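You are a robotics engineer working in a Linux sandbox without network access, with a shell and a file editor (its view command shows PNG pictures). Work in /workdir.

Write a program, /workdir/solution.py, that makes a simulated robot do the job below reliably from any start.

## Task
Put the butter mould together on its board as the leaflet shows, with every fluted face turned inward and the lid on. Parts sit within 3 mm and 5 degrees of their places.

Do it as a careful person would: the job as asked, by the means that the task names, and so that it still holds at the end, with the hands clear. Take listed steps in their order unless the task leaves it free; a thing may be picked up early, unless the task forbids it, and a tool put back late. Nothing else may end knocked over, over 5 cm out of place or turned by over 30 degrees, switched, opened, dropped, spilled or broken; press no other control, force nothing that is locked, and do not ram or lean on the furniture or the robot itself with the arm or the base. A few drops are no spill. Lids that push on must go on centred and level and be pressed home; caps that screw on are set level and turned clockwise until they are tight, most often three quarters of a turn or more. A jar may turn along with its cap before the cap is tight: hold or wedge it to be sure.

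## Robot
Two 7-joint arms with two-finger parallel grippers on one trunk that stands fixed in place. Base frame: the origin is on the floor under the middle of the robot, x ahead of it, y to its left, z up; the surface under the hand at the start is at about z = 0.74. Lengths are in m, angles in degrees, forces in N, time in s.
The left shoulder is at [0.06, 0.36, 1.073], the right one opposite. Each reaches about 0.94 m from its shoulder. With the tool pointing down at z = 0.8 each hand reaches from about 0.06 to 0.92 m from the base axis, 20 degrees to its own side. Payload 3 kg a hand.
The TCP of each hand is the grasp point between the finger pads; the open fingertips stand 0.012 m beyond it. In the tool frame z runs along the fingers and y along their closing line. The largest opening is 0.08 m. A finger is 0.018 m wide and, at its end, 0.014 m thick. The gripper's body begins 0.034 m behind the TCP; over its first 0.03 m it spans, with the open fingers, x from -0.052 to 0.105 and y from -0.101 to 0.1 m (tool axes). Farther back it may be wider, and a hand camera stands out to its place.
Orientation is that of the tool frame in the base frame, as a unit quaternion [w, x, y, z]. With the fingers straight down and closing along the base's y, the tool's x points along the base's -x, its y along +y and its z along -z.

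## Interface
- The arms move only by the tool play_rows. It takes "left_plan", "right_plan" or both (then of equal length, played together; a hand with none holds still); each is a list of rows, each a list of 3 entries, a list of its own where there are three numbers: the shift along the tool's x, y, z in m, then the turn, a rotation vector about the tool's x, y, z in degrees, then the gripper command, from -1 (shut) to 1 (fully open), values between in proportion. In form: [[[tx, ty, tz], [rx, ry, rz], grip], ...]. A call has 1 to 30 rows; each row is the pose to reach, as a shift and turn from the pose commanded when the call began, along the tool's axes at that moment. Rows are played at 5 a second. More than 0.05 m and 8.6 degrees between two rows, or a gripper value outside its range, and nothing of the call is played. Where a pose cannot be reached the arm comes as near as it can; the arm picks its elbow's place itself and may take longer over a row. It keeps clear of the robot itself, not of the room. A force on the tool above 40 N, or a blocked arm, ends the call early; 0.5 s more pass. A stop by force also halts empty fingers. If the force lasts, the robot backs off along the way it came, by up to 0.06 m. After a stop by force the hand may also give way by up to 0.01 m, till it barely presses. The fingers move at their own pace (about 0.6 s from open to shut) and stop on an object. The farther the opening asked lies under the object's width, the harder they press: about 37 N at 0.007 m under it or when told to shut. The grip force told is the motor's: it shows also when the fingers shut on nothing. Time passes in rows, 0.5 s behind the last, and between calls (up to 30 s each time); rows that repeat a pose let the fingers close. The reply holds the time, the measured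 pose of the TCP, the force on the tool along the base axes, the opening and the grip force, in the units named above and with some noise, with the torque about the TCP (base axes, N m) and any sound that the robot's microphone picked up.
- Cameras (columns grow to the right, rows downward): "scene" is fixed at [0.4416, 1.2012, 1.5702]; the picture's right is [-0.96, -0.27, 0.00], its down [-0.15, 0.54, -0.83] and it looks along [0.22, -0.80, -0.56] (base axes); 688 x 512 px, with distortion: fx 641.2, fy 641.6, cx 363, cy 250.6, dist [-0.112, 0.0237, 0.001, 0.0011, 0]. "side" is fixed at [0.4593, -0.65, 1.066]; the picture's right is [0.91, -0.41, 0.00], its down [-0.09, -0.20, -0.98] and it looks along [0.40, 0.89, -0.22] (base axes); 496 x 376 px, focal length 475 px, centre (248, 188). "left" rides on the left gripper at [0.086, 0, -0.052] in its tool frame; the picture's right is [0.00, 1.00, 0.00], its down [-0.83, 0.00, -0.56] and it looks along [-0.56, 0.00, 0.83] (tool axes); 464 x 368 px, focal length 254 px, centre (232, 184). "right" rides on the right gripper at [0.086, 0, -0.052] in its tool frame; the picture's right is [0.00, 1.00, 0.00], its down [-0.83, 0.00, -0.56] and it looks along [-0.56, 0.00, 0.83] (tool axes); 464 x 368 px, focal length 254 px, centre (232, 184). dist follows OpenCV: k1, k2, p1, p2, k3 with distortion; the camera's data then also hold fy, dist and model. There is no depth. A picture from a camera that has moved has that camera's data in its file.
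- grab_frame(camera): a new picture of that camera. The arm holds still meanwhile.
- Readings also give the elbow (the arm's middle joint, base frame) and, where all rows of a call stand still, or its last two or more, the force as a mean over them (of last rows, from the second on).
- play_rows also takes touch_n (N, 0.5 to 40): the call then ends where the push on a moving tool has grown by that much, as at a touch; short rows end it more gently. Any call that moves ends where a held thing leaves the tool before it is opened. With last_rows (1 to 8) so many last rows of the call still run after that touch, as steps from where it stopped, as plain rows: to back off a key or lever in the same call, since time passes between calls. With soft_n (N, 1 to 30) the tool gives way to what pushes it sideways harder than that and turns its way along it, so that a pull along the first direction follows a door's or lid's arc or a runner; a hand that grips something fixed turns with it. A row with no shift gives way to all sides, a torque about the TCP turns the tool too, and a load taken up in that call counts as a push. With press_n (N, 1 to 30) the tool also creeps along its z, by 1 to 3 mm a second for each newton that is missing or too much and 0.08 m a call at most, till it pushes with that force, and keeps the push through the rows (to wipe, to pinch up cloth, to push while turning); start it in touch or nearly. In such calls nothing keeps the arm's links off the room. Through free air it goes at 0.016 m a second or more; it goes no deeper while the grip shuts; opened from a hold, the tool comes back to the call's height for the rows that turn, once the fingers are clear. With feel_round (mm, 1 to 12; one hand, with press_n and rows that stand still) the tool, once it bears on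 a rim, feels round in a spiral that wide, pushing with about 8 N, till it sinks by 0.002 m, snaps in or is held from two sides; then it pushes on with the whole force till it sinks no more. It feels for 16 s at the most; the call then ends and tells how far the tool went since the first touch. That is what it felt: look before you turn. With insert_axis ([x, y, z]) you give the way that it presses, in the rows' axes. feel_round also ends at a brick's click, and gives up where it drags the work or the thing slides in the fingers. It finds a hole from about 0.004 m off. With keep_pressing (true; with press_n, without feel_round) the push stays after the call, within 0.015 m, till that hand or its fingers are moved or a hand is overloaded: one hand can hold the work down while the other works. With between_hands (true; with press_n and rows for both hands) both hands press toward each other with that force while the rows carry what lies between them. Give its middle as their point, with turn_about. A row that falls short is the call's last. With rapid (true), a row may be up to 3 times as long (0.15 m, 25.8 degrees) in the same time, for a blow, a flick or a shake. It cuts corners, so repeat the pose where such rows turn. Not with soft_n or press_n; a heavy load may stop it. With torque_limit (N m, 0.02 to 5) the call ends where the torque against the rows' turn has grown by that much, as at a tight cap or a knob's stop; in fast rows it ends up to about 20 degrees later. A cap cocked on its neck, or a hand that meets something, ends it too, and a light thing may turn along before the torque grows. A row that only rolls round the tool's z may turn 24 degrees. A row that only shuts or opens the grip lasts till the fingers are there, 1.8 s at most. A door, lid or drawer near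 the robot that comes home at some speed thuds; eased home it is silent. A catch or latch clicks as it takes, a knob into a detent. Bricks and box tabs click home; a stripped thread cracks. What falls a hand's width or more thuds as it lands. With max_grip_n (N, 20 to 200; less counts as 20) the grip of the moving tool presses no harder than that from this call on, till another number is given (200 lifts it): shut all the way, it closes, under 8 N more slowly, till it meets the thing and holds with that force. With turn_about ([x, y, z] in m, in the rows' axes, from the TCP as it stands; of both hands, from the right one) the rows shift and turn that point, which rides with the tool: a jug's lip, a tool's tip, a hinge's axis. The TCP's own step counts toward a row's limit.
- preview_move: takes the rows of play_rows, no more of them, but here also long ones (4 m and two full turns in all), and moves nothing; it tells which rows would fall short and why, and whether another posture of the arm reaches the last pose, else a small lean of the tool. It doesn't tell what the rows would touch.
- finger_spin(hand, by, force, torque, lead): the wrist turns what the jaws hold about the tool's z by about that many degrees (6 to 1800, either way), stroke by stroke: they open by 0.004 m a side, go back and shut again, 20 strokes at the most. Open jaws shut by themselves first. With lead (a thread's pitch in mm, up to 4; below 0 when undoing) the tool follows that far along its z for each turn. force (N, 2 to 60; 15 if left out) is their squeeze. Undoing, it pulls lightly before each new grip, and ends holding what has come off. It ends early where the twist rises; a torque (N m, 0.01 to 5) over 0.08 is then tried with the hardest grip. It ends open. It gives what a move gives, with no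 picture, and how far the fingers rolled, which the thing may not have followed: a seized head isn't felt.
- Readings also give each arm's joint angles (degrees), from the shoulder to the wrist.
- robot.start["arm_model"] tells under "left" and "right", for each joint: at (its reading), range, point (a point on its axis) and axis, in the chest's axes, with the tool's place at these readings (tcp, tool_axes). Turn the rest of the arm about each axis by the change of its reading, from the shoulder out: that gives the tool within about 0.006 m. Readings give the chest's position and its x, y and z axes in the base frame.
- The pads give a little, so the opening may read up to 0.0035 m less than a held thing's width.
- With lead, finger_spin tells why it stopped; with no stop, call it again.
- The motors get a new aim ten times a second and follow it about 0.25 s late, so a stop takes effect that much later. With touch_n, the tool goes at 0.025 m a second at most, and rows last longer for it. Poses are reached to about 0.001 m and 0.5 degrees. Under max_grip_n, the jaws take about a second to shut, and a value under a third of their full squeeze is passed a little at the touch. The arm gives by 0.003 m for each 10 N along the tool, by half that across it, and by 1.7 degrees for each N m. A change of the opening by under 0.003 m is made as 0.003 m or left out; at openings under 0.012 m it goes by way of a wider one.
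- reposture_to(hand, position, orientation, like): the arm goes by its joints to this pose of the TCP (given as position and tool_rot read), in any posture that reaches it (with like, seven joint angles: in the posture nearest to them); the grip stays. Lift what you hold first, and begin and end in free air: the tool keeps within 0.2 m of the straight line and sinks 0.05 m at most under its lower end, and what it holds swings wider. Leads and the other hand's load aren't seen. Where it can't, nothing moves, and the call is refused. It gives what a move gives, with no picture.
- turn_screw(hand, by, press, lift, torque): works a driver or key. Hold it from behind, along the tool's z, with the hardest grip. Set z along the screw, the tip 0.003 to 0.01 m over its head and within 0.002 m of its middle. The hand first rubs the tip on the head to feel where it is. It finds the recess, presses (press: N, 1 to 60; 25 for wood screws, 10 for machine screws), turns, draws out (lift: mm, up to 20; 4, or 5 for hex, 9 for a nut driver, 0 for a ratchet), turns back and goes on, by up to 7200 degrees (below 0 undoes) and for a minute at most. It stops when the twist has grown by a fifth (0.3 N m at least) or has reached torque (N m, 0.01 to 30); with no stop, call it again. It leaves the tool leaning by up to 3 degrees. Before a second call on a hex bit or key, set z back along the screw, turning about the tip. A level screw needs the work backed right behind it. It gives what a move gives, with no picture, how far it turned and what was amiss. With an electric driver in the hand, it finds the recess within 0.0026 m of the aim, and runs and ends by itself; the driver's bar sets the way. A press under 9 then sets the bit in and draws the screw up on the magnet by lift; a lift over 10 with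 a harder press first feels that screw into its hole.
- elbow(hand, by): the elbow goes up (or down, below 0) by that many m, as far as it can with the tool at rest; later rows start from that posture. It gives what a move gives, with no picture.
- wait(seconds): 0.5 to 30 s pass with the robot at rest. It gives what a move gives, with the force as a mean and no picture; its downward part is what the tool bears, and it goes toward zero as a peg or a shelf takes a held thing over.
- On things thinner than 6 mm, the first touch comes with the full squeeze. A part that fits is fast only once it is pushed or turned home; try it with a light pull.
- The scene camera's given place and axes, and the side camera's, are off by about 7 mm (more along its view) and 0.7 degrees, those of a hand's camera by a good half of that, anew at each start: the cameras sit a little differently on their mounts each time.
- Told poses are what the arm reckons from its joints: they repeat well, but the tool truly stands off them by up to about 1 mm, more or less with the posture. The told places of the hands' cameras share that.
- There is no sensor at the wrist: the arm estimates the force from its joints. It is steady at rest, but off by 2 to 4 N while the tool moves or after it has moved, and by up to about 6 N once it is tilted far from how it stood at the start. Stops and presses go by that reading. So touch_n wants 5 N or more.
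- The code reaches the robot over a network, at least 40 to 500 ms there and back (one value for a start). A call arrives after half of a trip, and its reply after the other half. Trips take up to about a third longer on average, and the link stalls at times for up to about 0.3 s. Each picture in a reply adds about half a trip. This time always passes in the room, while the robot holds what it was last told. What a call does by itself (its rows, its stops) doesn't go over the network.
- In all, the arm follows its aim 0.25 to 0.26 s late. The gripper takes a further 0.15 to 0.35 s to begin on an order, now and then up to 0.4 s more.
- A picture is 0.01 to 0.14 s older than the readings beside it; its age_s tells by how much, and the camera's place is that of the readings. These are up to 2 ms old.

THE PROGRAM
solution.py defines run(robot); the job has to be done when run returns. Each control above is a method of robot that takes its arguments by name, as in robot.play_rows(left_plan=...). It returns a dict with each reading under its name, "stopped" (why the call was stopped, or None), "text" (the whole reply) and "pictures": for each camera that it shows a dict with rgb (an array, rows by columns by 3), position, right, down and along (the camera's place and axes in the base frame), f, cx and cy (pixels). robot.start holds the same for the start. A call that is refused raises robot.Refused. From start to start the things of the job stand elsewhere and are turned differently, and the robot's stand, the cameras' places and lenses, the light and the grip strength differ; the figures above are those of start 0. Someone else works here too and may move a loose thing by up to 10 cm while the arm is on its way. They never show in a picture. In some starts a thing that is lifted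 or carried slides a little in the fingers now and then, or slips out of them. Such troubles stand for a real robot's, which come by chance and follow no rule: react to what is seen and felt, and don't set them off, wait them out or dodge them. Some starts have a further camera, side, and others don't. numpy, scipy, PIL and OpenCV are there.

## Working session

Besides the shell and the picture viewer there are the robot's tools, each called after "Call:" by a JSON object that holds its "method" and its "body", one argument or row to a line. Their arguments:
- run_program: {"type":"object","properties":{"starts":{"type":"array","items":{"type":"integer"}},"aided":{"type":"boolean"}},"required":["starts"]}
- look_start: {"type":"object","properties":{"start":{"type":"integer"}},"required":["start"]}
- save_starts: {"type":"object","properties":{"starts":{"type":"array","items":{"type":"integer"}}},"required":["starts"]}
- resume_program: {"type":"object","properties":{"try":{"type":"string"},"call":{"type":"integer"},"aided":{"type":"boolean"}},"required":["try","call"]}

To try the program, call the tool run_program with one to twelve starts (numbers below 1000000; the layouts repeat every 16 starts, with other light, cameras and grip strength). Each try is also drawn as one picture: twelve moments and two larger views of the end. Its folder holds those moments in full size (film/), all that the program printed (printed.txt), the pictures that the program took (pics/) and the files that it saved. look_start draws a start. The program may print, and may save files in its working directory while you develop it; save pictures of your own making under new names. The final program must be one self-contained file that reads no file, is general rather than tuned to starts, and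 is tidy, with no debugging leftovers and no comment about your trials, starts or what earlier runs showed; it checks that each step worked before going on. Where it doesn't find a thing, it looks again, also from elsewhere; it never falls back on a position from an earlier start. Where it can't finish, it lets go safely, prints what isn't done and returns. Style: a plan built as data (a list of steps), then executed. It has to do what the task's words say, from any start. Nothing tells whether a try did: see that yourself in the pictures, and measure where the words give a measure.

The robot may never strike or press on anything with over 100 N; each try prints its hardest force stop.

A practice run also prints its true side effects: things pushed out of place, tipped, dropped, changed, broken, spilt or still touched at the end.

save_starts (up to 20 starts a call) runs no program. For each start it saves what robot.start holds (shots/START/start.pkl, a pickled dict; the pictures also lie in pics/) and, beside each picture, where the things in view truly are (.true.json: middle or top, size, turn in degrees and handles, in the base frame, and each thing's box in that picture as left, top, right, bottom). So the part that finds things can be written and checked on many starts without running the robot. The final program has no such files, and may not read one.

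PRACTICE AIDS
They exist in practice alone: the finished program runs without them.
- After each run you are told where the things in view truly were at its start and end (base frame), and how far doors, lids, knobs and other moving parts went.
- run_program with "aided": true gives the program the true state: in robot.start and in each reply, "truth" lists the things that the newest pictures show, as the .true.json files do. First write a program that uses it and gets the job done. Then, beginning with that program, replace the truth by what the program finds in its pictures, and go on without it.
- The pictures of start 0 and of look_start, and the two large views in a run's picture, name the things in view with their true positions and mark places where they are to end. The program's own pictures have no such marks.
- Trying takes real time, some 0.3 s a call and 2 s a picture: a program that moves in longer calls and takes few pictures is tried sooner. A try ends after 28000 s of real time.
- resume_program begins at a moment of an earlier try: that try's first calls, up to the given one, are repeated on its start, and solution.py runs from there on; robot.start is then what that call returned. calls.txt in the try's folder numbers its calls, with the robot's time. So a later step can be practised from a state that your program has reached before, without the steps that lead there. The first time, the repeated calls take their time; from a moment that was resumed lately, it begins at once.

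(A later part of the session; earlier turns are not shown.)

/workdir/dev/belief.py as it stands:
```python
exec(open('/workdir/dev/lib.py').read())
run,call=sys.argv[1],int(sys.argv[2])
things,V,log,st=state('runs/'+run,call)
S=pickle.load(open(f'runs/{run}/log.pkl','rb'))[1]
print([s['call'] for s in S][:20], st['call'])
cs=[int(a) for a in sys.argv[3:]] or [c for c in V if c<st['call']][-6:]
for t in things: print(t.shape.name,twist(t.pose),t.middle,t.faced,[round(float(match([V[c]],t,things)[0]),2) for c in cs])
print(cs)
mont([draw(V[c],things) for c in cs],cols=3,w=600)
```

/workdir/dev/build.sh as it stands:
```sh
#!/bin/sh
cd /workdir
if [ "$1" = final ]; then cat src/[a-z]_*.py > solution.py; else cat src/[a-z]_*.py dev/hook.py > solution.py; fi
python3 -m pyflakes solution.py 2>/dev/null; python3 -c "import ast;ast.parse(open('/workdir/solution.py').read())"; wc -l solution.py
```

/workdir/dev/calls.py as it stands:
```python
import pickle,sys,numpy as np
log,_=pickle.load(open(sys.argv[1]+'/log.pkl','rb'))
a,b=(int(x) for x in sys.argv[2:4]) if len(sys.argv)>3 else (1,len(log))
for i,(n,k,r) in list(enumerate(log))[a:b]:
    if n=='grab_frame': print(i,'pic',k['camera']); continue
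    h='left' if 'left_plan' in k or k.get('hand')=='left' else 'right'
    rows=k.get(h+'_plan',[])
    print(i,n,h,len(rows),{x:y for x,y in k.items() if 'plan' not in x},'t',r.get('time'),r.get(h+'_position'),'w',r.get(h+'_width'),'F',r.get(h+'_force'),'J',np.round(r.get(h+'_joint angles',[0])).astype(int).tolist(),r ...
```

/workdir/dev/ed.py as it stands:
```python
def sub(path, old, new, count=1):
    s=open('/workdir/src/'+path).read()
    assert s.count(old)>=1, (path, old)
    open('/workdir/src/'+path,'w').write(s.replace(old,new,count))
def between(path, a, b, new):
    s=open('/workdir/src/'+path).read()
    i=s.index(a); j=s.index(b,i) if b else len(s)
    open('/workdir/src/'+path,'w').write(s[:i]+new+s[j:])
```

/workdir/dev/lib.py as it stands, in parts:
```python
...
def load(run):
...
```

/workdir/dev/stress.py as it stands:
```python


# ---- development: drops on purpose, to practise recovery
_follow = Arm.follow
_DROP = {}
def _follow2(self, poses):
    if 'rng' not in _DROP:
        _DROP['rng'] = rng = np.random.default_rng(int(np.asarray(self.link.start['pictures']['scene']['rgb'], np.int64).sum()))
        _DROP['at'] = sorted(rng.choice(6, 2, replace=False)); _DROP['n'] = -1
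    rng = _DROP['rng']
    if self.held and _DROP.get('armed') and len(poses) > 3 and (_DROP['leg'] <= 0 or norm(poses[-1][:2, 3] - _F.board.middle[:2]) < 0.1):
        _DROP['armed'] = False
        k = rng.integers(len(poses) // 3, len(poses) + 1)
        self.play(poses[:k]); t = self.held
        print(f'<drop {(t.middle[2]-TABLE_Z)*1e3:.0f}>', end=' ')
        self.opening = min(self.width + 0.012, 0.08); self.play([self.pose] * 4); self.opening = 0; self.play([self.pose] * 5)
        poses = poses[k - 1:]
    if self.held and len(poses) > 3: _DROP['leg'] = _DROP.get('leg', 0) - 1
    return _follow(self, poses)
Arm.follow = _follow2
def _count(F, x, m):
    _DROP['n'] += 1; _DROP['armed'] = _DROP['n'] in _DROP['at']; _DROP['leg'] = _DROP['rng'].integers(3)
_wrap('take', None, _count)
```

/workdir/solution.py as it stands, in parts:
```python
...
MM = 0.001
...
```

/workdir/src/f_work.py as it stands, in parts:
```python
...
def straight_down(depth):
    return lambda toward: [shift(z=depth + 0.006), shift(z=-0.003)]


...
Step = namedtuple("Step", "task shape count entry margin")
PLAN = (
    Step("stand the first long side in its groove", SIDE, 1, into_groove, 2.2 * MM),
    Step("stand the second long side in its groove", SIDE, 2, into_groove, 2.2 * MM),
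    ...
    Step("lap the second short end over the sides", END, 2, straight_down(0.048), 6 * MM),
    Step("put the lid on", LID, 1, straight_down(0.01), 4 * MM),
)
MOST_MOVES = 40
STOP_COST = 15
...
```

```bash
cd /workdir; dev/build.sh final; cat > dev/lint.py <<'E'
import ast,collections
src=open('/workdir/solution.py').read(); tree=ast.parse(src)
for i,l in enumerate(src.splitlines(),1):
    if len(l)>120 or l!=l.rstrip(): print('long',i,len(l),l.strip()[:60])
use=collections.Counter()
for n in ast.walk(tree):
    if isinstance(n,ast.Name) and isinstance(n.ctx,ast.Load): use[n.id]+=1
    if isinstance(n,ast.Attribute) and isinstance(n.ctx,ast.Load): use[n.attr]+=1
for n in ast.walk(tree):
    if isinstance(n,(ast.FunctionDef,ast.ClassDef)) and not use[n.name] and n.name not in('run','__init__'): print('unused def',n.name)
    if isinstance(n,(ast.Import,ast.ImportFrom)):
        for a in n.names:
            if not use[a.asname or a.name]: print('unused import',a.name)
    if isinstance(n,ast.Attribute) and isinstance(n.ctx,ast.Store) and not use[n.attr]: print('unused attr',n.attr)
    if isinstance(n,ast.FunctionDef):
        loads={m.id for m in ast.walk(n) if isinstance(m,ast.Name) and isinstance(m.ctx,ast.Load)}
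        for m in ast.walk(n):
            name=m.id if isinstance(m,ast.Name) and isinstance(m.ctx,ast.Store) else m.arg if isinstance(m,ast.arg) else None
            if name and name not in loads and name not in('_','self'): print('unused local',n.name,name)
for n in tree.body:
    if isinstance(n,ast.Assign):
        for m in ast.walk(n):
            if isinstance(m,ast.Name) and isinstance(m.ctx,ast.Store) and not use[m.id]: print('unused global',m.id)
E
python3 dev/lint.py; sed -n '/^def find_new/,$p' /dev/null; sed -n '/    def survey/,/    def face/p' src/e_bench.py
```

```text
1574 solution.py
unused local straight_down toward
    def survey(self):
        """Look the table over; closer and from elsewhere too, if a part is not found."""
        self.views, self.surprises = self.surprises, []
        for poses, enough in zip(SURVEYS, (0.66, 0.52)):
            self.sweep(poses)
            self.table_top, self.leaflet = find_table_top(self.views), self.leaflet or find_leaflet(self.views)
            for view, leaflet in product(self.views, self.leaflet):
                view.disregard(leaflet)
            for thing in sorted(self.things, key=lambda thing: (thing.shape is not BOARD, self.certainty(thing))) * 2:
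                self.find_again(thing)
            missing = self.find_new()
            doubtful = [thing for thing in self.things if self.certainty(thing) < enough]
            if not missing and not doubtful:
                return
            for thing, heading in product(doubtful[:2], (0, 120, -120)):
                self.views += filter(None, [self.look_at(thing.middle, heading)])
        raise Trouble("not found: " + ", ".join(shape.name for shape in missing + [t.shape for t in doubtful]))

    def sweep(self, poses):
        for arm in sorted(self.arms, key=lambda arm: arm is not self.busy):
            arm.opening = 0.08
            for x, y, heading, lean in poses:
                place = shift(x, arm.side * y, 1.04) @ turn(z=arm.side * heading)
                self.travel(arm, place @ POINT_DOWN @ turn(y=lean))
                self.views.append(arm.look())
                self.views[-1].note_table_tone()

    def certainty(self, thing):
        return match(self.views, thing, self.things)[0]

    def rating(self, guess, known):
        """How well the pictures bear a guess out; less if it would float or sink in, and 0 where it can't be."""
        solid = Boxes.joined([TABLE, *[thing.solid for thing in known]])
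        off_table = cv2.pointPolygonTest(self.table_top, guess.middle[:2].tolist(), True) < 0.025
        if off_table or not solid.distance(guess.middle[None]).all():
            return 0
        misfit = max(abs(guess.solid.gap(solid)) - 3 * MM, 0)
        return match(self.views, guess, known)[0] - 20 * misfit + 0.05 * guess.on_table

    def find_new(self):
        """Search the table for the parts not seen yet, and learn the cameras' mounts. Returns what is missing."""
        missing = list(PARTS)
        for thing in self.things:
            missing.remove(thing.shape)
        for shape in missing[:]:
            guesses = find_on_table(self.views, shape, self.things)
            if guess := max(guesses, key=lambda guess: self.rating(guess, self.things), default=None):
                things = [*self.things, guess]
                fit(self.views, {thing: resting(thing, 0.01, 3) for thing in things}, things, True, (8, 6, 4, 2, 1.5))
                if match(self.views, guess, things)[0] > 0.66:
                    self.things = things
                    missing.remove(shape)
        return missing

    def find_again(self, thing):
        """Follow a known thing, or search for it if it has left its place. The board takes its load along."""
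        before, leeway = thing.pose, resting if thing.on_table else tumbling
        load = [other for other in self.things if thing.shape is BOARD and not other.on_table]
        track(self.views, thing, leeway(thing, MM, 1), self.things, 0.5)
        known = [other for other in self.things if other is not thing and self.certainty(other) > 0.25]
        in_place = thing.shape is BOARD or self.seat_of(thing) is not None
        certainty = self.certainty(thing) if in_place else self.rating(thing, known)
        if certainty < 0.75 or not (in_place or thing.on_table):
            rating, guess = self.search(thing, known, certainty)
            if rating > max(certainty + (0.12 if thing.shape is BOARD else 0.06), 0.4):
                thing.faced = guess.faced or thing.faced and unlikeness(guess.pose, thing.pose) < 0.1
                thing.pose = guess.pose
        if thing.shape is LID and not thing.on_table:
            thing.pose = knob_side(self.views, thing, self.things)
        if thing.shape is BOARD and apart(before, thing.pose)[1] > 90:
            thing.pose = thing.pose @ turn(z=180)
        for other in load:
            other.pose = thing.pose @ inv(before) @ other.pose

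    def search(self, thing, known, certainty):
        """The best rated guess at a thing: on the table, in a seat, or in any pose near its likely places."""
        def better(best, guesses):
            return max([best, *[(self.rating(guess, known), guess) for guess in guesses]], key=lambda pair: pair[0])

        best = better((0, thing), find_on_table(self.views, thing.shape, known))
        if certainty < 0.75 and self.board not in (None, thing):
            leads = thing, self.board, best[1]
            best = better(best, [Thing(thing.shape, self.board.pose @ seat) for seat in SEATS[thing.shape]])
            for lead in leads:
                best = better(best, find_anywhere(self.views, thing.shape, known, lead.middle))
                if max(best[0], certainty) > 0.6:
                    break
        return best

    def face(self, thing):
```

```bash
cd /workdir; cat > /tmp/e.py <<'E'
exec(open('/workdir/dev/ed.py').read())
sub('f_work.py','''    return lambda toward: [shift''','''    """A part's way straight down into a seat of this depth."""
    return lambda _: [shift''')
sub('f_work.py','PLAN = (\n','PLAN = [\n')
sub('f_work.py','''4 * MM),
)
''','''4 * MM),
]
''')
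E
python3 /tmp/e.py; cat src/[a-z]_*.py dev/hook.py dev/stress.py > solution.py; echo 'MOST_MOVES = 22' >> solution.py
```

```text
(no output)
```

Call:
{"method": "run_program", "body": {
  "starts": [96,97,98,99,100,101,102,103,104,105,106,107],
  "aided": true
}}

```text
start 96: the program ran to its end; ended at 968 s after 367 calls; force stops 0; side effects: none; picture: runs/029_start96/film.png
truly, at the start (base frame, m): mould board middle [0.73, 0.197, 0.75], turned -179.0 degrees; long mould side middle [0.674, 0.385, 0.767], turned -95.0 degrees; long mould side middle [0.768, -0.098, 0.767], turned 47.0 degrees; short mould end middle [0.897, 0.047, 0.764], turned -149.0 degrees; short mould end middle [0.74, 0.055, 0.764], turned -130.0 degrees; mould lid middle [0.804, 0.472, 0.764], turned -99.0 degrees
truly, at the end (base frame, m): mould board middle [0.729, 0.199, 0.75], turned -180.0 degrees; long mould side middle [0.729, 0.163, 0.781], turned -180.0 degrees; long mould side middle [0.729, 0.235, 0.781], turned 0.0 degrees; short mould end middle [0.861, 0.157, 0.746], turned -93.0 degrees; short mould end middle [0.669, 0.199, 0.784], turned 90.0 degrees; mould lid middle [0.804, 0.472, 0.764], turned -99.0 degrees; seal middle [0.71, -0.78, 0.747], turned -90.0 degrees
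[17]L:long/up/0 [35]L:long/up/4 [54]L:short/up/0 [73]L:short/up/15 <drop 118> Looking again: the short end slipped out of the left hand.
[101]DRAG:short/flat~30@17 Looking again: the short end was not felt.
Looking again: no way was found to get at the short end.
Looking again: no way was found to get at the short end.
Looking again: no way was found to get at the short end.
Looking again: no way was found to get at the short end.
Looking again: no way was found to get at the short end.
Looking again: no way was found to get at the short end.
Looking again: no way was found to get at the short end.
Looking again: no way was found to get at the short end.
Looking again: no way was found to get at the short end.
Looking again: no way was found to get at the short end.
Looking again: no way was found to get at the short end.
Looking again: no way was found to get at the short end.
Looking again: no way was found to get at the short end.
Looking again: no way was found to get at the short end.
Looking again: no way was found to get at the short end.
Looking again: no way was found to get at the short end.
Looking again: no way was found to get at the short end.
Not done: lap the second short end over the sides.
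Not done: put the lid on.

RESULT BAD [289.  81.]

start 97: the program ran to its end; ended at 433 s after 178 calls; force stops 0; side effects: none; picture: runs/029_start97/film.png
truly, at the start (base frame, m): mould board middle [0.791, -0.039, 0.75], turned 70.0 degrees; long mould side middle [0.769, 0.241, 0.767], turned -85.0 degrees; long mould side middle [0.84, -0.327, 0.767], turned 87.0 degrees; short mould end middle [0.76, -0.341, 0.764], turned -37.0 degrees; short mould end middle [0.607, 0.076, 0.764], turned 144.0 degrees; mould lid middle [0.864, 0.251, 0.764], turned 107.0 degrees
truly, at the end (base frame, m): mould board middle [0.788, -0.036, 0.75], turned 70.0 degrees; long mould side middle [0.754, -0.024, 0.781], turned 70.0 degrees; long mould side middle [0.822, -0.049, 0.781], turned -110.0 degrees; short mould end middle [0.81, 0.021, 0.784], turned -20.0 degrees; short mould end middle [0.767, -0.094, 0.784], turned 160.0 degrees; mould lid middle [0.788, -0.037, 0.822], turned 70.0 degrees
[22]R:long/up/0 <drop 92> Looking again: the long side slipped out of the right hand.
[49]L:long/up/2 <drop 63> Looking again: the long side slipped out of the left hand.
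[76]R:long/up/4 [94]L:long/up/6 [112]R:short/up/0 [134]R:short/up/4 [154]L:lid/up/2 
RESULT OK [1.2 0. ]

start 98: the program ran to its end; ended at 624 s after 250 calls; force stops 0; side effects: none; picture: runs/029_start98/film.png
truly, at the start (base frame, m): mould board middle [0.775, 0.024, 0.75], turned 167.0 degrees; long mould side middle [0.845, 0.296, 0.767], turned -72.0 degrees; long mould side middle [0.843, -0.268, 0.767], turned 80.0 degrees; short mould end middle [0.667, -0.188, 0.764], turned 100.0 degrees; short mould end middle [0.549, 0.129, 0.764], turned 113.0 degrees; mould lid middle [0.948, 0.266, 0.764], turned 88.0 degrees
truly, at the end (base frame, m): mould board middle [0.76, 0.02, 0.75], turned 167.0 degrees; long mould side middle [0.769, 0.055, 0.781], turned -13.0 degrees; long mould side middle [0.752, -0.015, 0.781], turned 167.0 degrees; short mould end middle [0.82, 0.006, 0.784], turned -103.0 degrees; short mould end middle [0.701, 0.034, 0.784], turned 77.0 degrees; mould lid middle [0.76, 0.019, 0.822], turned 167.0 degrees
[17]DRAG:board/up [31]L:long/up/1 (slid 15mm 0deg) [47]R:long/up/1 [65]R:short/up/0 Looking again: the short end slipped out of the right hand.
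[90]R:short/up/0 [110]R:short/up/8 <drop 75> Looking again: the short end slipped out of the right hand.
[136]DRAG:short/flat [146]L:short/flat/49 >table (slid 5mm 0deg) [161]R:short/end/24 >table [176]R:short/up/6 [197]L:lid/up/8 Looking again: the lid slipped out of the left hand.
[225]L:lid/up/8 
RESULT OK [1. 0.]

start 99: the program ran to its end; ended at 639 s after 254 calls; force stops 0; side effects: none; picture: runs/029_start99/film.png
truly, at the start (base frame, m): mould board middle [0.73, -0.035, 0.75], turned 162.0 degrees; long mould side middle [0.707, 0.238, 0.767], turned -49.0 degrees; long mould side middle [0.786, -0.254, 0.767], turned 46.0 degrees; short mould end middle [0.88, -0.153, 0.764], turned 87.0 degrees; short mould end middle [0.794, 0.153, 0.764], turned 91.0 degrees; mould lid middle [0.921, 0.114, 0.764], turned 86.0 degrees
truly, at the end (base frame, m): mould board middle [0.732, -0.034, 0.75], turned 162.0 degrees; long mould side middle [0.722, -0.068, 0.781], turned 162.0 degrees; long mould side middle [0.744, 0.0, 0.781], turned -18.0 degrees; short mould end middle [0.791, -0.053, 0.784], turned -108.0 degrees; short mould end middle [0.675, -0.015, 0.784], turned 72.0 degrees; mould lid middle [0.733, -0.035, 0.822], turned -18.0 degrees
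[17]L:long/up/0 [36]R:long/up/0 <drop 113> Looking again: the long side slipped out of the right hand.
[62]R:long/flat/32 >table (slid 7mm 0deg) [81]R:long/end/7 <drop 135> Looking again: the long side slipped out of the right hand.
[116]L:long/flat@38/27 >table [131]R:long/flat@26/25 >table [145]R:long/end/4 [164]L:long/end/8 [187]L:short/up/0 [206]R:short/up/9 [227]L:lid/up/9 
RESULT OK [1.4 0. ]

start 100: the program ran to its end; ended at 506 s after 198 calls; force stops 0; side effects: none; picture: runs/029_start100/film.png
truly, at the start (base frame, m): mould board middle [0.711, 0.145, 0.75], turned -135.0 degrees; long mould side middle [0.656, 0.407, 0.767], turned -114.0 degrees; long mould side middle [0.801, -0.107, 0.767], turned 84.0 degrees; short mould end middle [0.593, -0.105, 0.764], turned 59.0 degrees; short mould end middle [0.895, 0.165, 0.764], turned 105.0 degrees; mould lid middle [0.84, 0.372, 0.764], turned 10.0 degrees
truly, at the end (base frame, m): mould board middle [0.71, 0.145, 0.75], turned -135.0 degrees; long mould side middle [0.736, 0.12, 0.781], turned -135.0 degrees; long mould side middle [0.684, 0.171, 0.781], turned 45.0 degrees; short mould end middle [0.753, 0.189, 0.784], turned -44.0 degrees; short mould end middle [0.667, 0.102, 0.784], turned 135.0 degrees; mould lid middle [0.711, 0.145, 0.822], turned 45.0 degrees; seal middle [0.71, -0.78, 0.747], turned -90.0 degrees
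[17]L:long/up/0 [35]R:long/up/1 [56]L:short/up/0 [77]L:short/up/13 [97]L:lid/up/0 <drop 99> Looking again: the lid slipped out of the left hand.
[126]L:lid/up~31@35/2 <drop 109> Looking again: the lid slipped out of the left hand.
[180]L:lid/up@76/0 
RESULT OK [1. 1.]

start 101: the program ran to its end; ended at 485 s after 172 calls; force stops 0; side effects: none; picture: runs/029_start101/film.png
truly, at the start (base frame, m): mould board middle [0.707, 0.062, 0.75], turned -176.0 degrees; long mould side middle [0.68, 0.238, 0.767], turned -110.0 degrees; long mould side middle [0.757, -0.129, 0.767], turned 50.0 degrees; short mould end middle [0.609, -0.12, 0.764], turned 124.0 degrees; short mould end middle [0.9, 0.1, 0.764], turned 38.0 degrees; mould lid middle [0.793, 0.382, 0.764], turned -85.0 degrees
truly, at the end (base frame, m): mould board middle [0.708, 0.062, 0.75], turned -175.0 degrees; long mould side middle [0.705, 0.098, 0.781], turned 5.0 degrees; long mould side middle [0.711, 0.026, 0.781], turned -175.0 degrees; short mould end middle [0.648, 0.057, 0.784], turned 95.0 degrees; short mould end middle [0.769, 0.067, 0.784], turned -85.0 degrees; mould lid middle [0.708, 0.062, 0.822], turned -175.0 degrees; seal middle [0.71, -0.88, 0.747], turned -90.0 degrees
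[17]R:long/up/0 <drop 63> (slid 25mm 0deg) [39]L:long/up/0 [59]L:short/up/0 <drop 115> Looking again: the short end slipped out of the left hand.
[88]L:short/up/10 [111]R:short/flat/30 >table [125]R:short/end/8 [149]L:lid/up/0 
RESULT OK [0.8 0. ]

start 102: the program ran to its end; ended at 355 s after 148 calls; force stops 0; side effects: none; picture: runs/029_start102/film.png
truly, at the start (base frame, m): mould board middle [0.724, 0.127, 0.75], turned 92.0 degrees; long mould side middle [0.757, 0.403, 0.767], turned -80.0 degrees; long mould side middle [0.789, -0.144, 0.767], turned 118.0 degrees; short mould end middle [0.656, -0.165, 0.764], turned 98.0 degrees; short mould end middle [0.584, 0.117, 0.764], turned -85.0 degrees; mould lid middle [0.884, 0.412, 0.764], turned 89.0 degrees; leaflet middle [0.992, 0.049, 0.873], turned -90.0 degrees
truly, at the end (base frame, m): mould board middle [0.723, 0.127, 0.75], turned 93.0 degrees; long mould side middle [0.759, 0.128, 0.781], turned -87.0 degrees; long mould side middle [0.687, 0.125, 0.781], turned 93.0 degrees; short mould end middle [0.72, 0.188, 0.784], turned 3.0 degrees; short mould end middle [0.727, 0.065, 0.784], turned -177.0 degrees; mould lid middle [0.723, 0.126, 0.822], turned 93.0 degrees; seal middle [0.71, -0.78, 0.747], turned -90.0 degrees
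[20]L:long/up/0 [36]R:long/up/1 [54]R:short/up/0 <drop 65> Looking again: the short end slipped out of the right hand.
[81]L:short/up/2 [101]L:short/up/2 [120]L:lid/up/2 <drop 100> Looking again: the lid slipped out of the left hand.

RESULT OK [1.4 0. ]

start 103: the program ran to its end; ended at 582 s after 225 calls; force stops 0; side effects: none; picture: runs/029_start103/film.png
truly, at the start (base frame, m): mould board middle [0.54, 0.026, 0.75], turned 45.0 degrees; long mould side middle [0.702, 0.123, 0.767], turned -84.0 degrees; long mould side middle [0.857, -0.282, 0.767], turned 53.0 degrees; short mould end middle [0.882, -0.097, 0.764], turned -103.0 degrees; short mould end middle [0.617, 0.309, 0.764], turned 55.0 degrees; mould lid middle [0.81, 0.096, 0.764], turned -78.0 degrees
truly, at the end (base frame, m): mould board middle [0.538, 0.026, 0.75], turned 45.0 degrees; long mould side middle [0.564, 0.0, 0.781], turned -135.0 degrees; long mould side middle [0.513, 0.051, 0.781], turned 45.0 degrees; short mould end middle [0.496, -0.018, 0.784], turned 135.0 degrees; short mould end middle [0.582, 0.069, 0.784], turned -45.0 degrees; mould lid middle [0.539, 0.026, 0.822], turned -135.0 degrees
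[19]L:long/up/0 <drop 62> (slid 18mm 0deg) [43]R:long/up/1 [62]L:short/up/0 [83]R:short/up/7 <drop 70> Looking again: the short end slipped out of the right hand.
[112]R:short/flat/55 >table Looking again: the short end slipped out of the right hand.
[138]R:short/flat/30 >table [153]R:short/end/8 [175]L:lid/up/1 Looking again: the lid slipped out of the left hand.
[203]L:lid/up/0 
RESULT OK [1.4 0. ]

start 104: the program ran to its end; ended at 439 s after 171 calls; force stops 0; side effects: none; picture: runs/029_start104/film.png
truly, at the start (base frame, m): mould board middle [0.781, 0.048, 0.75], turned -76.0 degrees; long mould side middle [0.673, 0.33, 0.767], turned -74.0 degrees; long mould side middle [0.765, -0.219, 0.767], turned 110.0 degrees; short mould end middle [0.626, -0.058, 0.764], turned -85.0 degrees; short mould end middle [0.829, 0.228, 0.764], turned 11.0 degrees; mould lid middle [0.951, 0.328, 0.764], turned 153.0 degrees
truly, at the end (base frame, m): mould board middle [0.778, 0.05, 0.75], turned -76.0 degrees; long mould side middle [0.742, 0.042, 0.781], turned 104.0 degrees; long mould side middle [0.812, 0.059, 0.781], turned -76.0 degrees; short mould end middle [0.792, -0.008, 0.784], turned -166.0 degrees; short mould end middle [0.762, 0.11, 0.784], turned 14.0 degrees; mould lid middle [0.778, 0.051, 0.822], turned 104.0 degrees; seal middle [0.71, -0.88, 0.747], turned -90.0 degrees
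[17]L:long/up/0 [38]R:long/up/17 >table [54]L:long/up/2 [76]L:short/up/0 [95]R:short/up/1 <drop 87> Looking again: the short end slipped out of the right hand.
[125]R:short/up~12@34/1 [145]L:lid/up/9 
RESULT OK [1.5 0. ]

start 105: the program ran to its end; ended at 651 s after 248 calls; force stops 0; side effects: none; picture: runs/029_start105/film.png
truly, at the start (base frame, m): mould board middle [0.682, 0.093, 0.75], turned -38.0 degrees; long mould side middle [0.656, 0.359, 0.767], turned -118.0 degrees; long mould side middle [0.694, -0.139, 0.767], turned 90.0 degrees; short mould end middle [0.924, 0.132, 0.764], turned -124.0 degrees; short mould end middle [0.765, 0.286, 0.764], turned 88.0 degrees; mould lid middle [0.905, 0.343, 0.764], turned -154.0 degrees
truly, at the end (base frame, m): mould board middle [0.686, 0.077, 0.75], turned -38.0 degrees; long mould side middle [0.708, 0.105, 0.781], turned -38.0 degrees; long mould side middle [0.664, 0.047, 0.781], turned 142.0 degrees; short mould end middle [0.735, 0.038, 0.784], turned -127.0 degrees; short mould end middle [0.638, 0.113, 0.784], turned 52.0 degrees; mould lid middle [0.687, 0.075, 0.822], turned -38.0 degrees; seal middle [0.71, -0.83, 0.747], turned -90.0 degrees
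[17]L:long/up/0 <drop 82> Looking again: the long side slipped out of the left hand.
[44]L:long/flat~17@22/24 >table (slid 22mm 0deg) [61]R:long/up/0 [80]R:long/end/19 Looking again: the long side is not where it was.
[101]L:long/flat/26 >table [115]R:long/end/5 [137]L:short/up/0 [159]L:short/up/15 Looking again: the board is not where it was.
[200]L:short/up/0 [222]L:lid/up/2 
RESULT OK [2.2 1. ]

start 106: the program ran to its end; ended at 516 s after 206 calls; force stops 0; side effects: none; picture: runs/029_start106/film.png
truly, at the start (base frame, m): mould board middle [0.767, 0.016, 0.75], turned -93.0 degrees; long mould side middle [0.671, 0.281, 0.767], turned -71.0 degrees; long mould side middle [0.835, -0.212, 0.767], turned 97.0 degrees; short mould end middle [0.783, -0.194, 0.764], turned 102.0 degrees; short mould end middle [0.606, -0.007, 0.764], turned -85.0 degrees; mould lid middle [0.801, 0.207, 0.764], turned -87.0 degrees
truly, at the end (base frame, m): mould board middle [0.765, 0.016, 0.75], turned -93.0 degrees; long mould side middle [0.729, 0.018, 0.781], turned 87.0 degrees; long mould side middle [0.801, 0.014, 0.781], turned -93.0 degrees; short mould end middle [0.761, -0.045, 0.784], turned 177.0 degrees; short mould end middle [0.769, 0.077, 0.784], turned -3.0 degrees; mould lid middle [0.765, 0.016, 0.822], turned -93.0 degrees; seal middle [0.71, -0.88, 0.747], turned -90.0 degrees
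[17]L:long/up/1 [38]R:long/up/11 [64]R:short/up/0 Looking again: the short end is not where it was.
[84]L:short/up/0 [103]R:short/flat/44 >table [117]L:short/end/19 >table <drop 57> Looking again: the short end slipped out of the left hand.
[147]L:short/flat/28 >table [161]R:short/end/7 [186]L:lid/up/0 
RESULT OK [0.8 0. ]

start 107: the program ran to its end; ended at 475 s after 175 calls; force stops 0; side effects: none; picture: runs/029_start107/film.png
truly, at the start (base frame, m): mould board middle [0.657, 0.071, 0.75], turned -33.0 degrees; long mould side middle [0.631, 0.309, 0.767], turned -91.0 degrees; long mould side middle [0.819, -0.244, 0.767], turned 62.0 degrees; short mould end middle [0.658, -0.193, 0.764], turned -94.0 degrees; short mould end middle [0.707, 0.321, 0.764], turned 117.0 degrees; mould lid middle [0.936, 0.233, 0.764], turned 164.0 degrees; leaflet middle [0.997, -0.054, 0.873], turned -90.0 degrees
truly, at the end (base frame, m): mould board middle [0.654, 0.072, 0.75], turned -32.0 degrees; long mould side middle [0.674, 0.102, 0.781], turned -32.0 degrees; long mould side middle [0.635, 0.042, 0.781], turned 148.0 degrees; short mould end middle [0.706, 0.04, 0.784], turned -123.0 degrees; short mould end middle [0.603, 0.105, 0.784], turned 57.0 degrees; mould lid middle [0.655, 0.072, 0.822], turned 148.0 degrees; seal middle [0.71, -0.88, 0.747], turned -90.0 degrees
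[17]L:long/up/0 <drop 62> Looking again: the long side slipped out of the left hand.
[47]R:long/up/0 [63]R:long/up/3 [79]L:short/up/0 [99]R:short/up/0 [119]L:lid/up/11 <drop 77> Looking again: the lid slipped out of the left hand.
[149]L:lid/up/0 
RESULT OK [1.1 1. ]
```

```bash
cd /workdir; OMP_NUM_THREADS=1 python3 dev/belief.py 029_start96 140 | head -8; cp dev/m.png dev/r.png; python3 dev/calls.py runs/029_start96 101 108 | cut -c1-150; python3 - <<'E'
import pickle
log,S=pickle.load(open('/workdir/runs/029_start106/log.pkl','rb'))
last=None
for c,(n,k,r) in enumerate(log[:75]):
    if n=='grab_frame':
        t=r['truth']; t=t['things'] if isinstance(t,dict) else t
        now=[(x['centre'],x['yaw'],x['tilt']) for x in t if 'short' in x['name']]
        if now!=last: print(c,now)
        last=now
E
python3 dev/calls.py runs/029_start106 38 68 | cut -c1-150
```

```text
[1, 17, 35, 54, 73, 86, 101, 107, 125, 125, 140, 140, 155, 155, 170, 170, 185, 185, 200, 200] 140
board [ 0.729  0.199  0.74   0.    -0.     0.211] [0.729 0.199 0.75 ] True [0.0, 1.0, 0.85, 0.92, 0.95, 0.88]
lid [ 0.804  0.473  0.74  -0.    -0.    81.158] [0.804 0.473 0.749] True [0.0, 0.0, 0.0, 1.0, 0.94, 1.0]
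long side [   0.729    0.236    0.755   -0.198    0.616 -179.828] [0.729 0.235 0.782] True [0.0, 0.67, 0.67, 0.93, 0.93, 0.85]
long side [ 0.73   0.164  0.755  0.217 -0.321  0.075] [0.73  0.163 0.782] True [0.0, 1.0, 0.9, 0.83, 0.77, 0.94]
short end [  0.669   0.199   0.76    0.093   0.046 -89.643] [0.669 0.199 0.784] True [0.0, 0.64, 0.9, 1.0, 0.92, 0.89]
short end [ 0.837  0.159  0.747 70.803 67.51  67.245] [0.861 0.158 0.747] True [0.25, 0.0, 0.94, 0.93, 0.79, 0.9]
[126, 128, 131, 134, 136, 139]
101 play_rows right 20 {} t 252.1 [0.6213, -0.5804, 1.0506] w 0.0801 F [0.4, 0.7, 0.2] J [0, 11, -23, 108, 5, 62, -25]  
102 play_rows left 22 {} t 257.9 [0.7667, 0.3174, 0.9338] w 0.0 F [-0.9, 0.6, 0.5] J [-4, 32, 8, 98, -4, 41, -122]  
103 play_rows left 13 {} t 261.2 [0.841, 0.1842, 0.8702] w 0.0 F [-0.9, -1.6, 0.4] J [0, 54, 18, 72, -21, 42, -171]  
104 pic left
105 play_rows left 5 {} t 263.0 [0.8588, 0.1805, 0.8043] w 0.0 F [0.3, 0.1, 0.7] J [2, 65, 17, 61, -22, 41, -171]  
106 play_rows left 10 {'touch_n': 6} t 265.7 [0.8589, 0.1797, 0.7682] w 0.0 F [0.0, -0.3, 1.5] J [3, 70, 16, 58, -22, 40, -171]  
107 play_rows left 4 {} t 267.5 [0.8589, 0.1797, 0.7682] w 0.0121 F [0.1, -0.3, 1.5] J [3, 70, 16, 58, -22, 40, -171]  
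3 [([0.783, -0.194, 0.764], 102.0, 0), ([0.606, -0.007, 0.764], -85.0, 0)]
48 [([0.774, -0.198, 0.746], 126.0, 90), ([0.606, -0.007, 0.764], -85.0, 0)]
38 play_rows left 22 {} t 107.2 [0.662, 0.3879, 0.9928] w 0.0796 F [0.7, -0.3, -0.7] J [-32, 16, 32, 112, -10, 55, -64]  
39 play_rows left 13 {} t 110.4 [0.6199, 0.5795, 1.0503] w 0.0796 F [0.6, -1.7, -0.6] J [-38, 11, 18, 108, -4, 62, -18]  
40 play_rows right 22 {} t 116.0 [0.7877, -0.2446, 0.8821] w 0.0419 F [-1.5, -1.0, 1.0] J [2, 47, 16, 79, -45, 61, -68]  
41 play_rows right 7 {} t 118.0 [0.8217, -0.1703, 0.8463] w 0.0419 F [0.2, -1.2, 1.1] J [12, 64, 16, 55, -49, 70, -89]  
42 pic right
43 play_rows right 19 {'touch_n': 10} t 122.5 [0.8347, -0.2049, 0.7879] w 0.0419 F [-0.5, 0.5, 1.1] J [11, 71, 14, 50, -49, 66, -91]  
44 pic right
45 play_rows right 4 {} t 124.4 [0.8347, -0.205, 0.7879] w 0.0117 F [0.0, -0.1, 0.9] J [11, 71, 14, 50, -50, 66, -91]  
46 play_rows right 2 {} t 125.3 [0.8341, -0.2051, 0.8022] w 0.0117 F [-0.6, -0.7, 0.4] J [10, 69, 14, 52, -49, 67, -91]  
47 play_rows right 10 {} t 128.0 [0.8307, -0.183, 0.8204] w 0.0117 F [0.2, -1.1, -0.6] J [9, 66, 17, 54, -46, 66, -69]  
48 pic right
49 play_rows right 12 {} t 131.5 [0.8238, -0.1355, 0.8902] w 0.0117 F [-0.9, -0.6, 0.1] J [8, 59, 19, 56, -31, 66, -26]  
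50 pic right
51 play_rows right 11 {} t 134.7 [0.8175, -0.0949, 0.8795] w 0.0117 F [0.6, 0.0, -0.4] J [9, 60, 18, 58, -18, 59, 13]  
52 pic right
53 play_rows right 6 {} t 137.1 [0.8151, -0.0785, 0.8803] w 0.0117 F [-1.1, -0.8, -1.1] J [10, 60, 18, 58, -13, 58, 29]  
54 pic right
55 play_rows right 22 {} t 142.8 [0.8012, 0.0058, 0.8247] w 0.0117 F [0.8, -0.8, -0.1] J [12, 68, 19, 54, 14, 48, 102]  
56 pic right
57 play_rows right 5 {} t 144.7 [0.7948, 0.0078, 0.8175] w 0.0117 F [1.0, 0.1, 0.1] J [10, 63, 21, 68, 15, 31, 95]  
58 play_rows right 22 {'touch_n': 10} t 149.7 [0.8004, 0.005, 0.8019] w 0.0117 F [-2.7, -1.8, 4.2] J [12, 71, 19, 52, 14, 48, 101]  
59 play_rows right 4 {} t 151.9 [0.8003, 0.005, 0.8019] w 0.0238 F [-1.5, -0.1, -0.3] J [12, 71, 19, 52, 14, 48, 101]  
60 play_rows right 5 {} t 153.5 [0.7989, -0.0294, 0.8601] w 0.0238 F [-0.3, -0.1, -0.4] J [8, 60, 19, 63, 16, 48, 99]  
61 play_rows right 22 {} t 158.4 [0.7696, 0.0016, 0.8805] w 0.0796 F [-0.3, 0.1, -0.2] J [15, 54, 18, 68, -21, 50, 22]  
62 play_rows right 3 {} t 159.6 [0.7692, 0.003, 0.8733] w 0.0796 F [-0.4, 1.2, 0.5] J [16, 55, 18, 68, -21, 49, 20]  
63 pic right
64 play_rows right 22 {} t 165.7 [0.7811, -0.1868, 0.8386] w 0.0416 F [-1.6, -0.2, 0.0] J [-2, 55, 26, 74, -37, 60, -68]  
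65 play_rows right 1 {} t 166.5 [0.7816, -0.187, 0.8377] w 0.0416 F [-0.9, 0.0, 1.4] J [-2, 55, 26, 74, -36, 60, -69]  
66 pic right
67 play_rows right 4 {} t 168.4 [0.7815, -0.1868, 0.8376] w 0.0536 F [-1.1, 0.7, 1.3] J [-2, 55, 26, 74, -36, 60, -69]  
```

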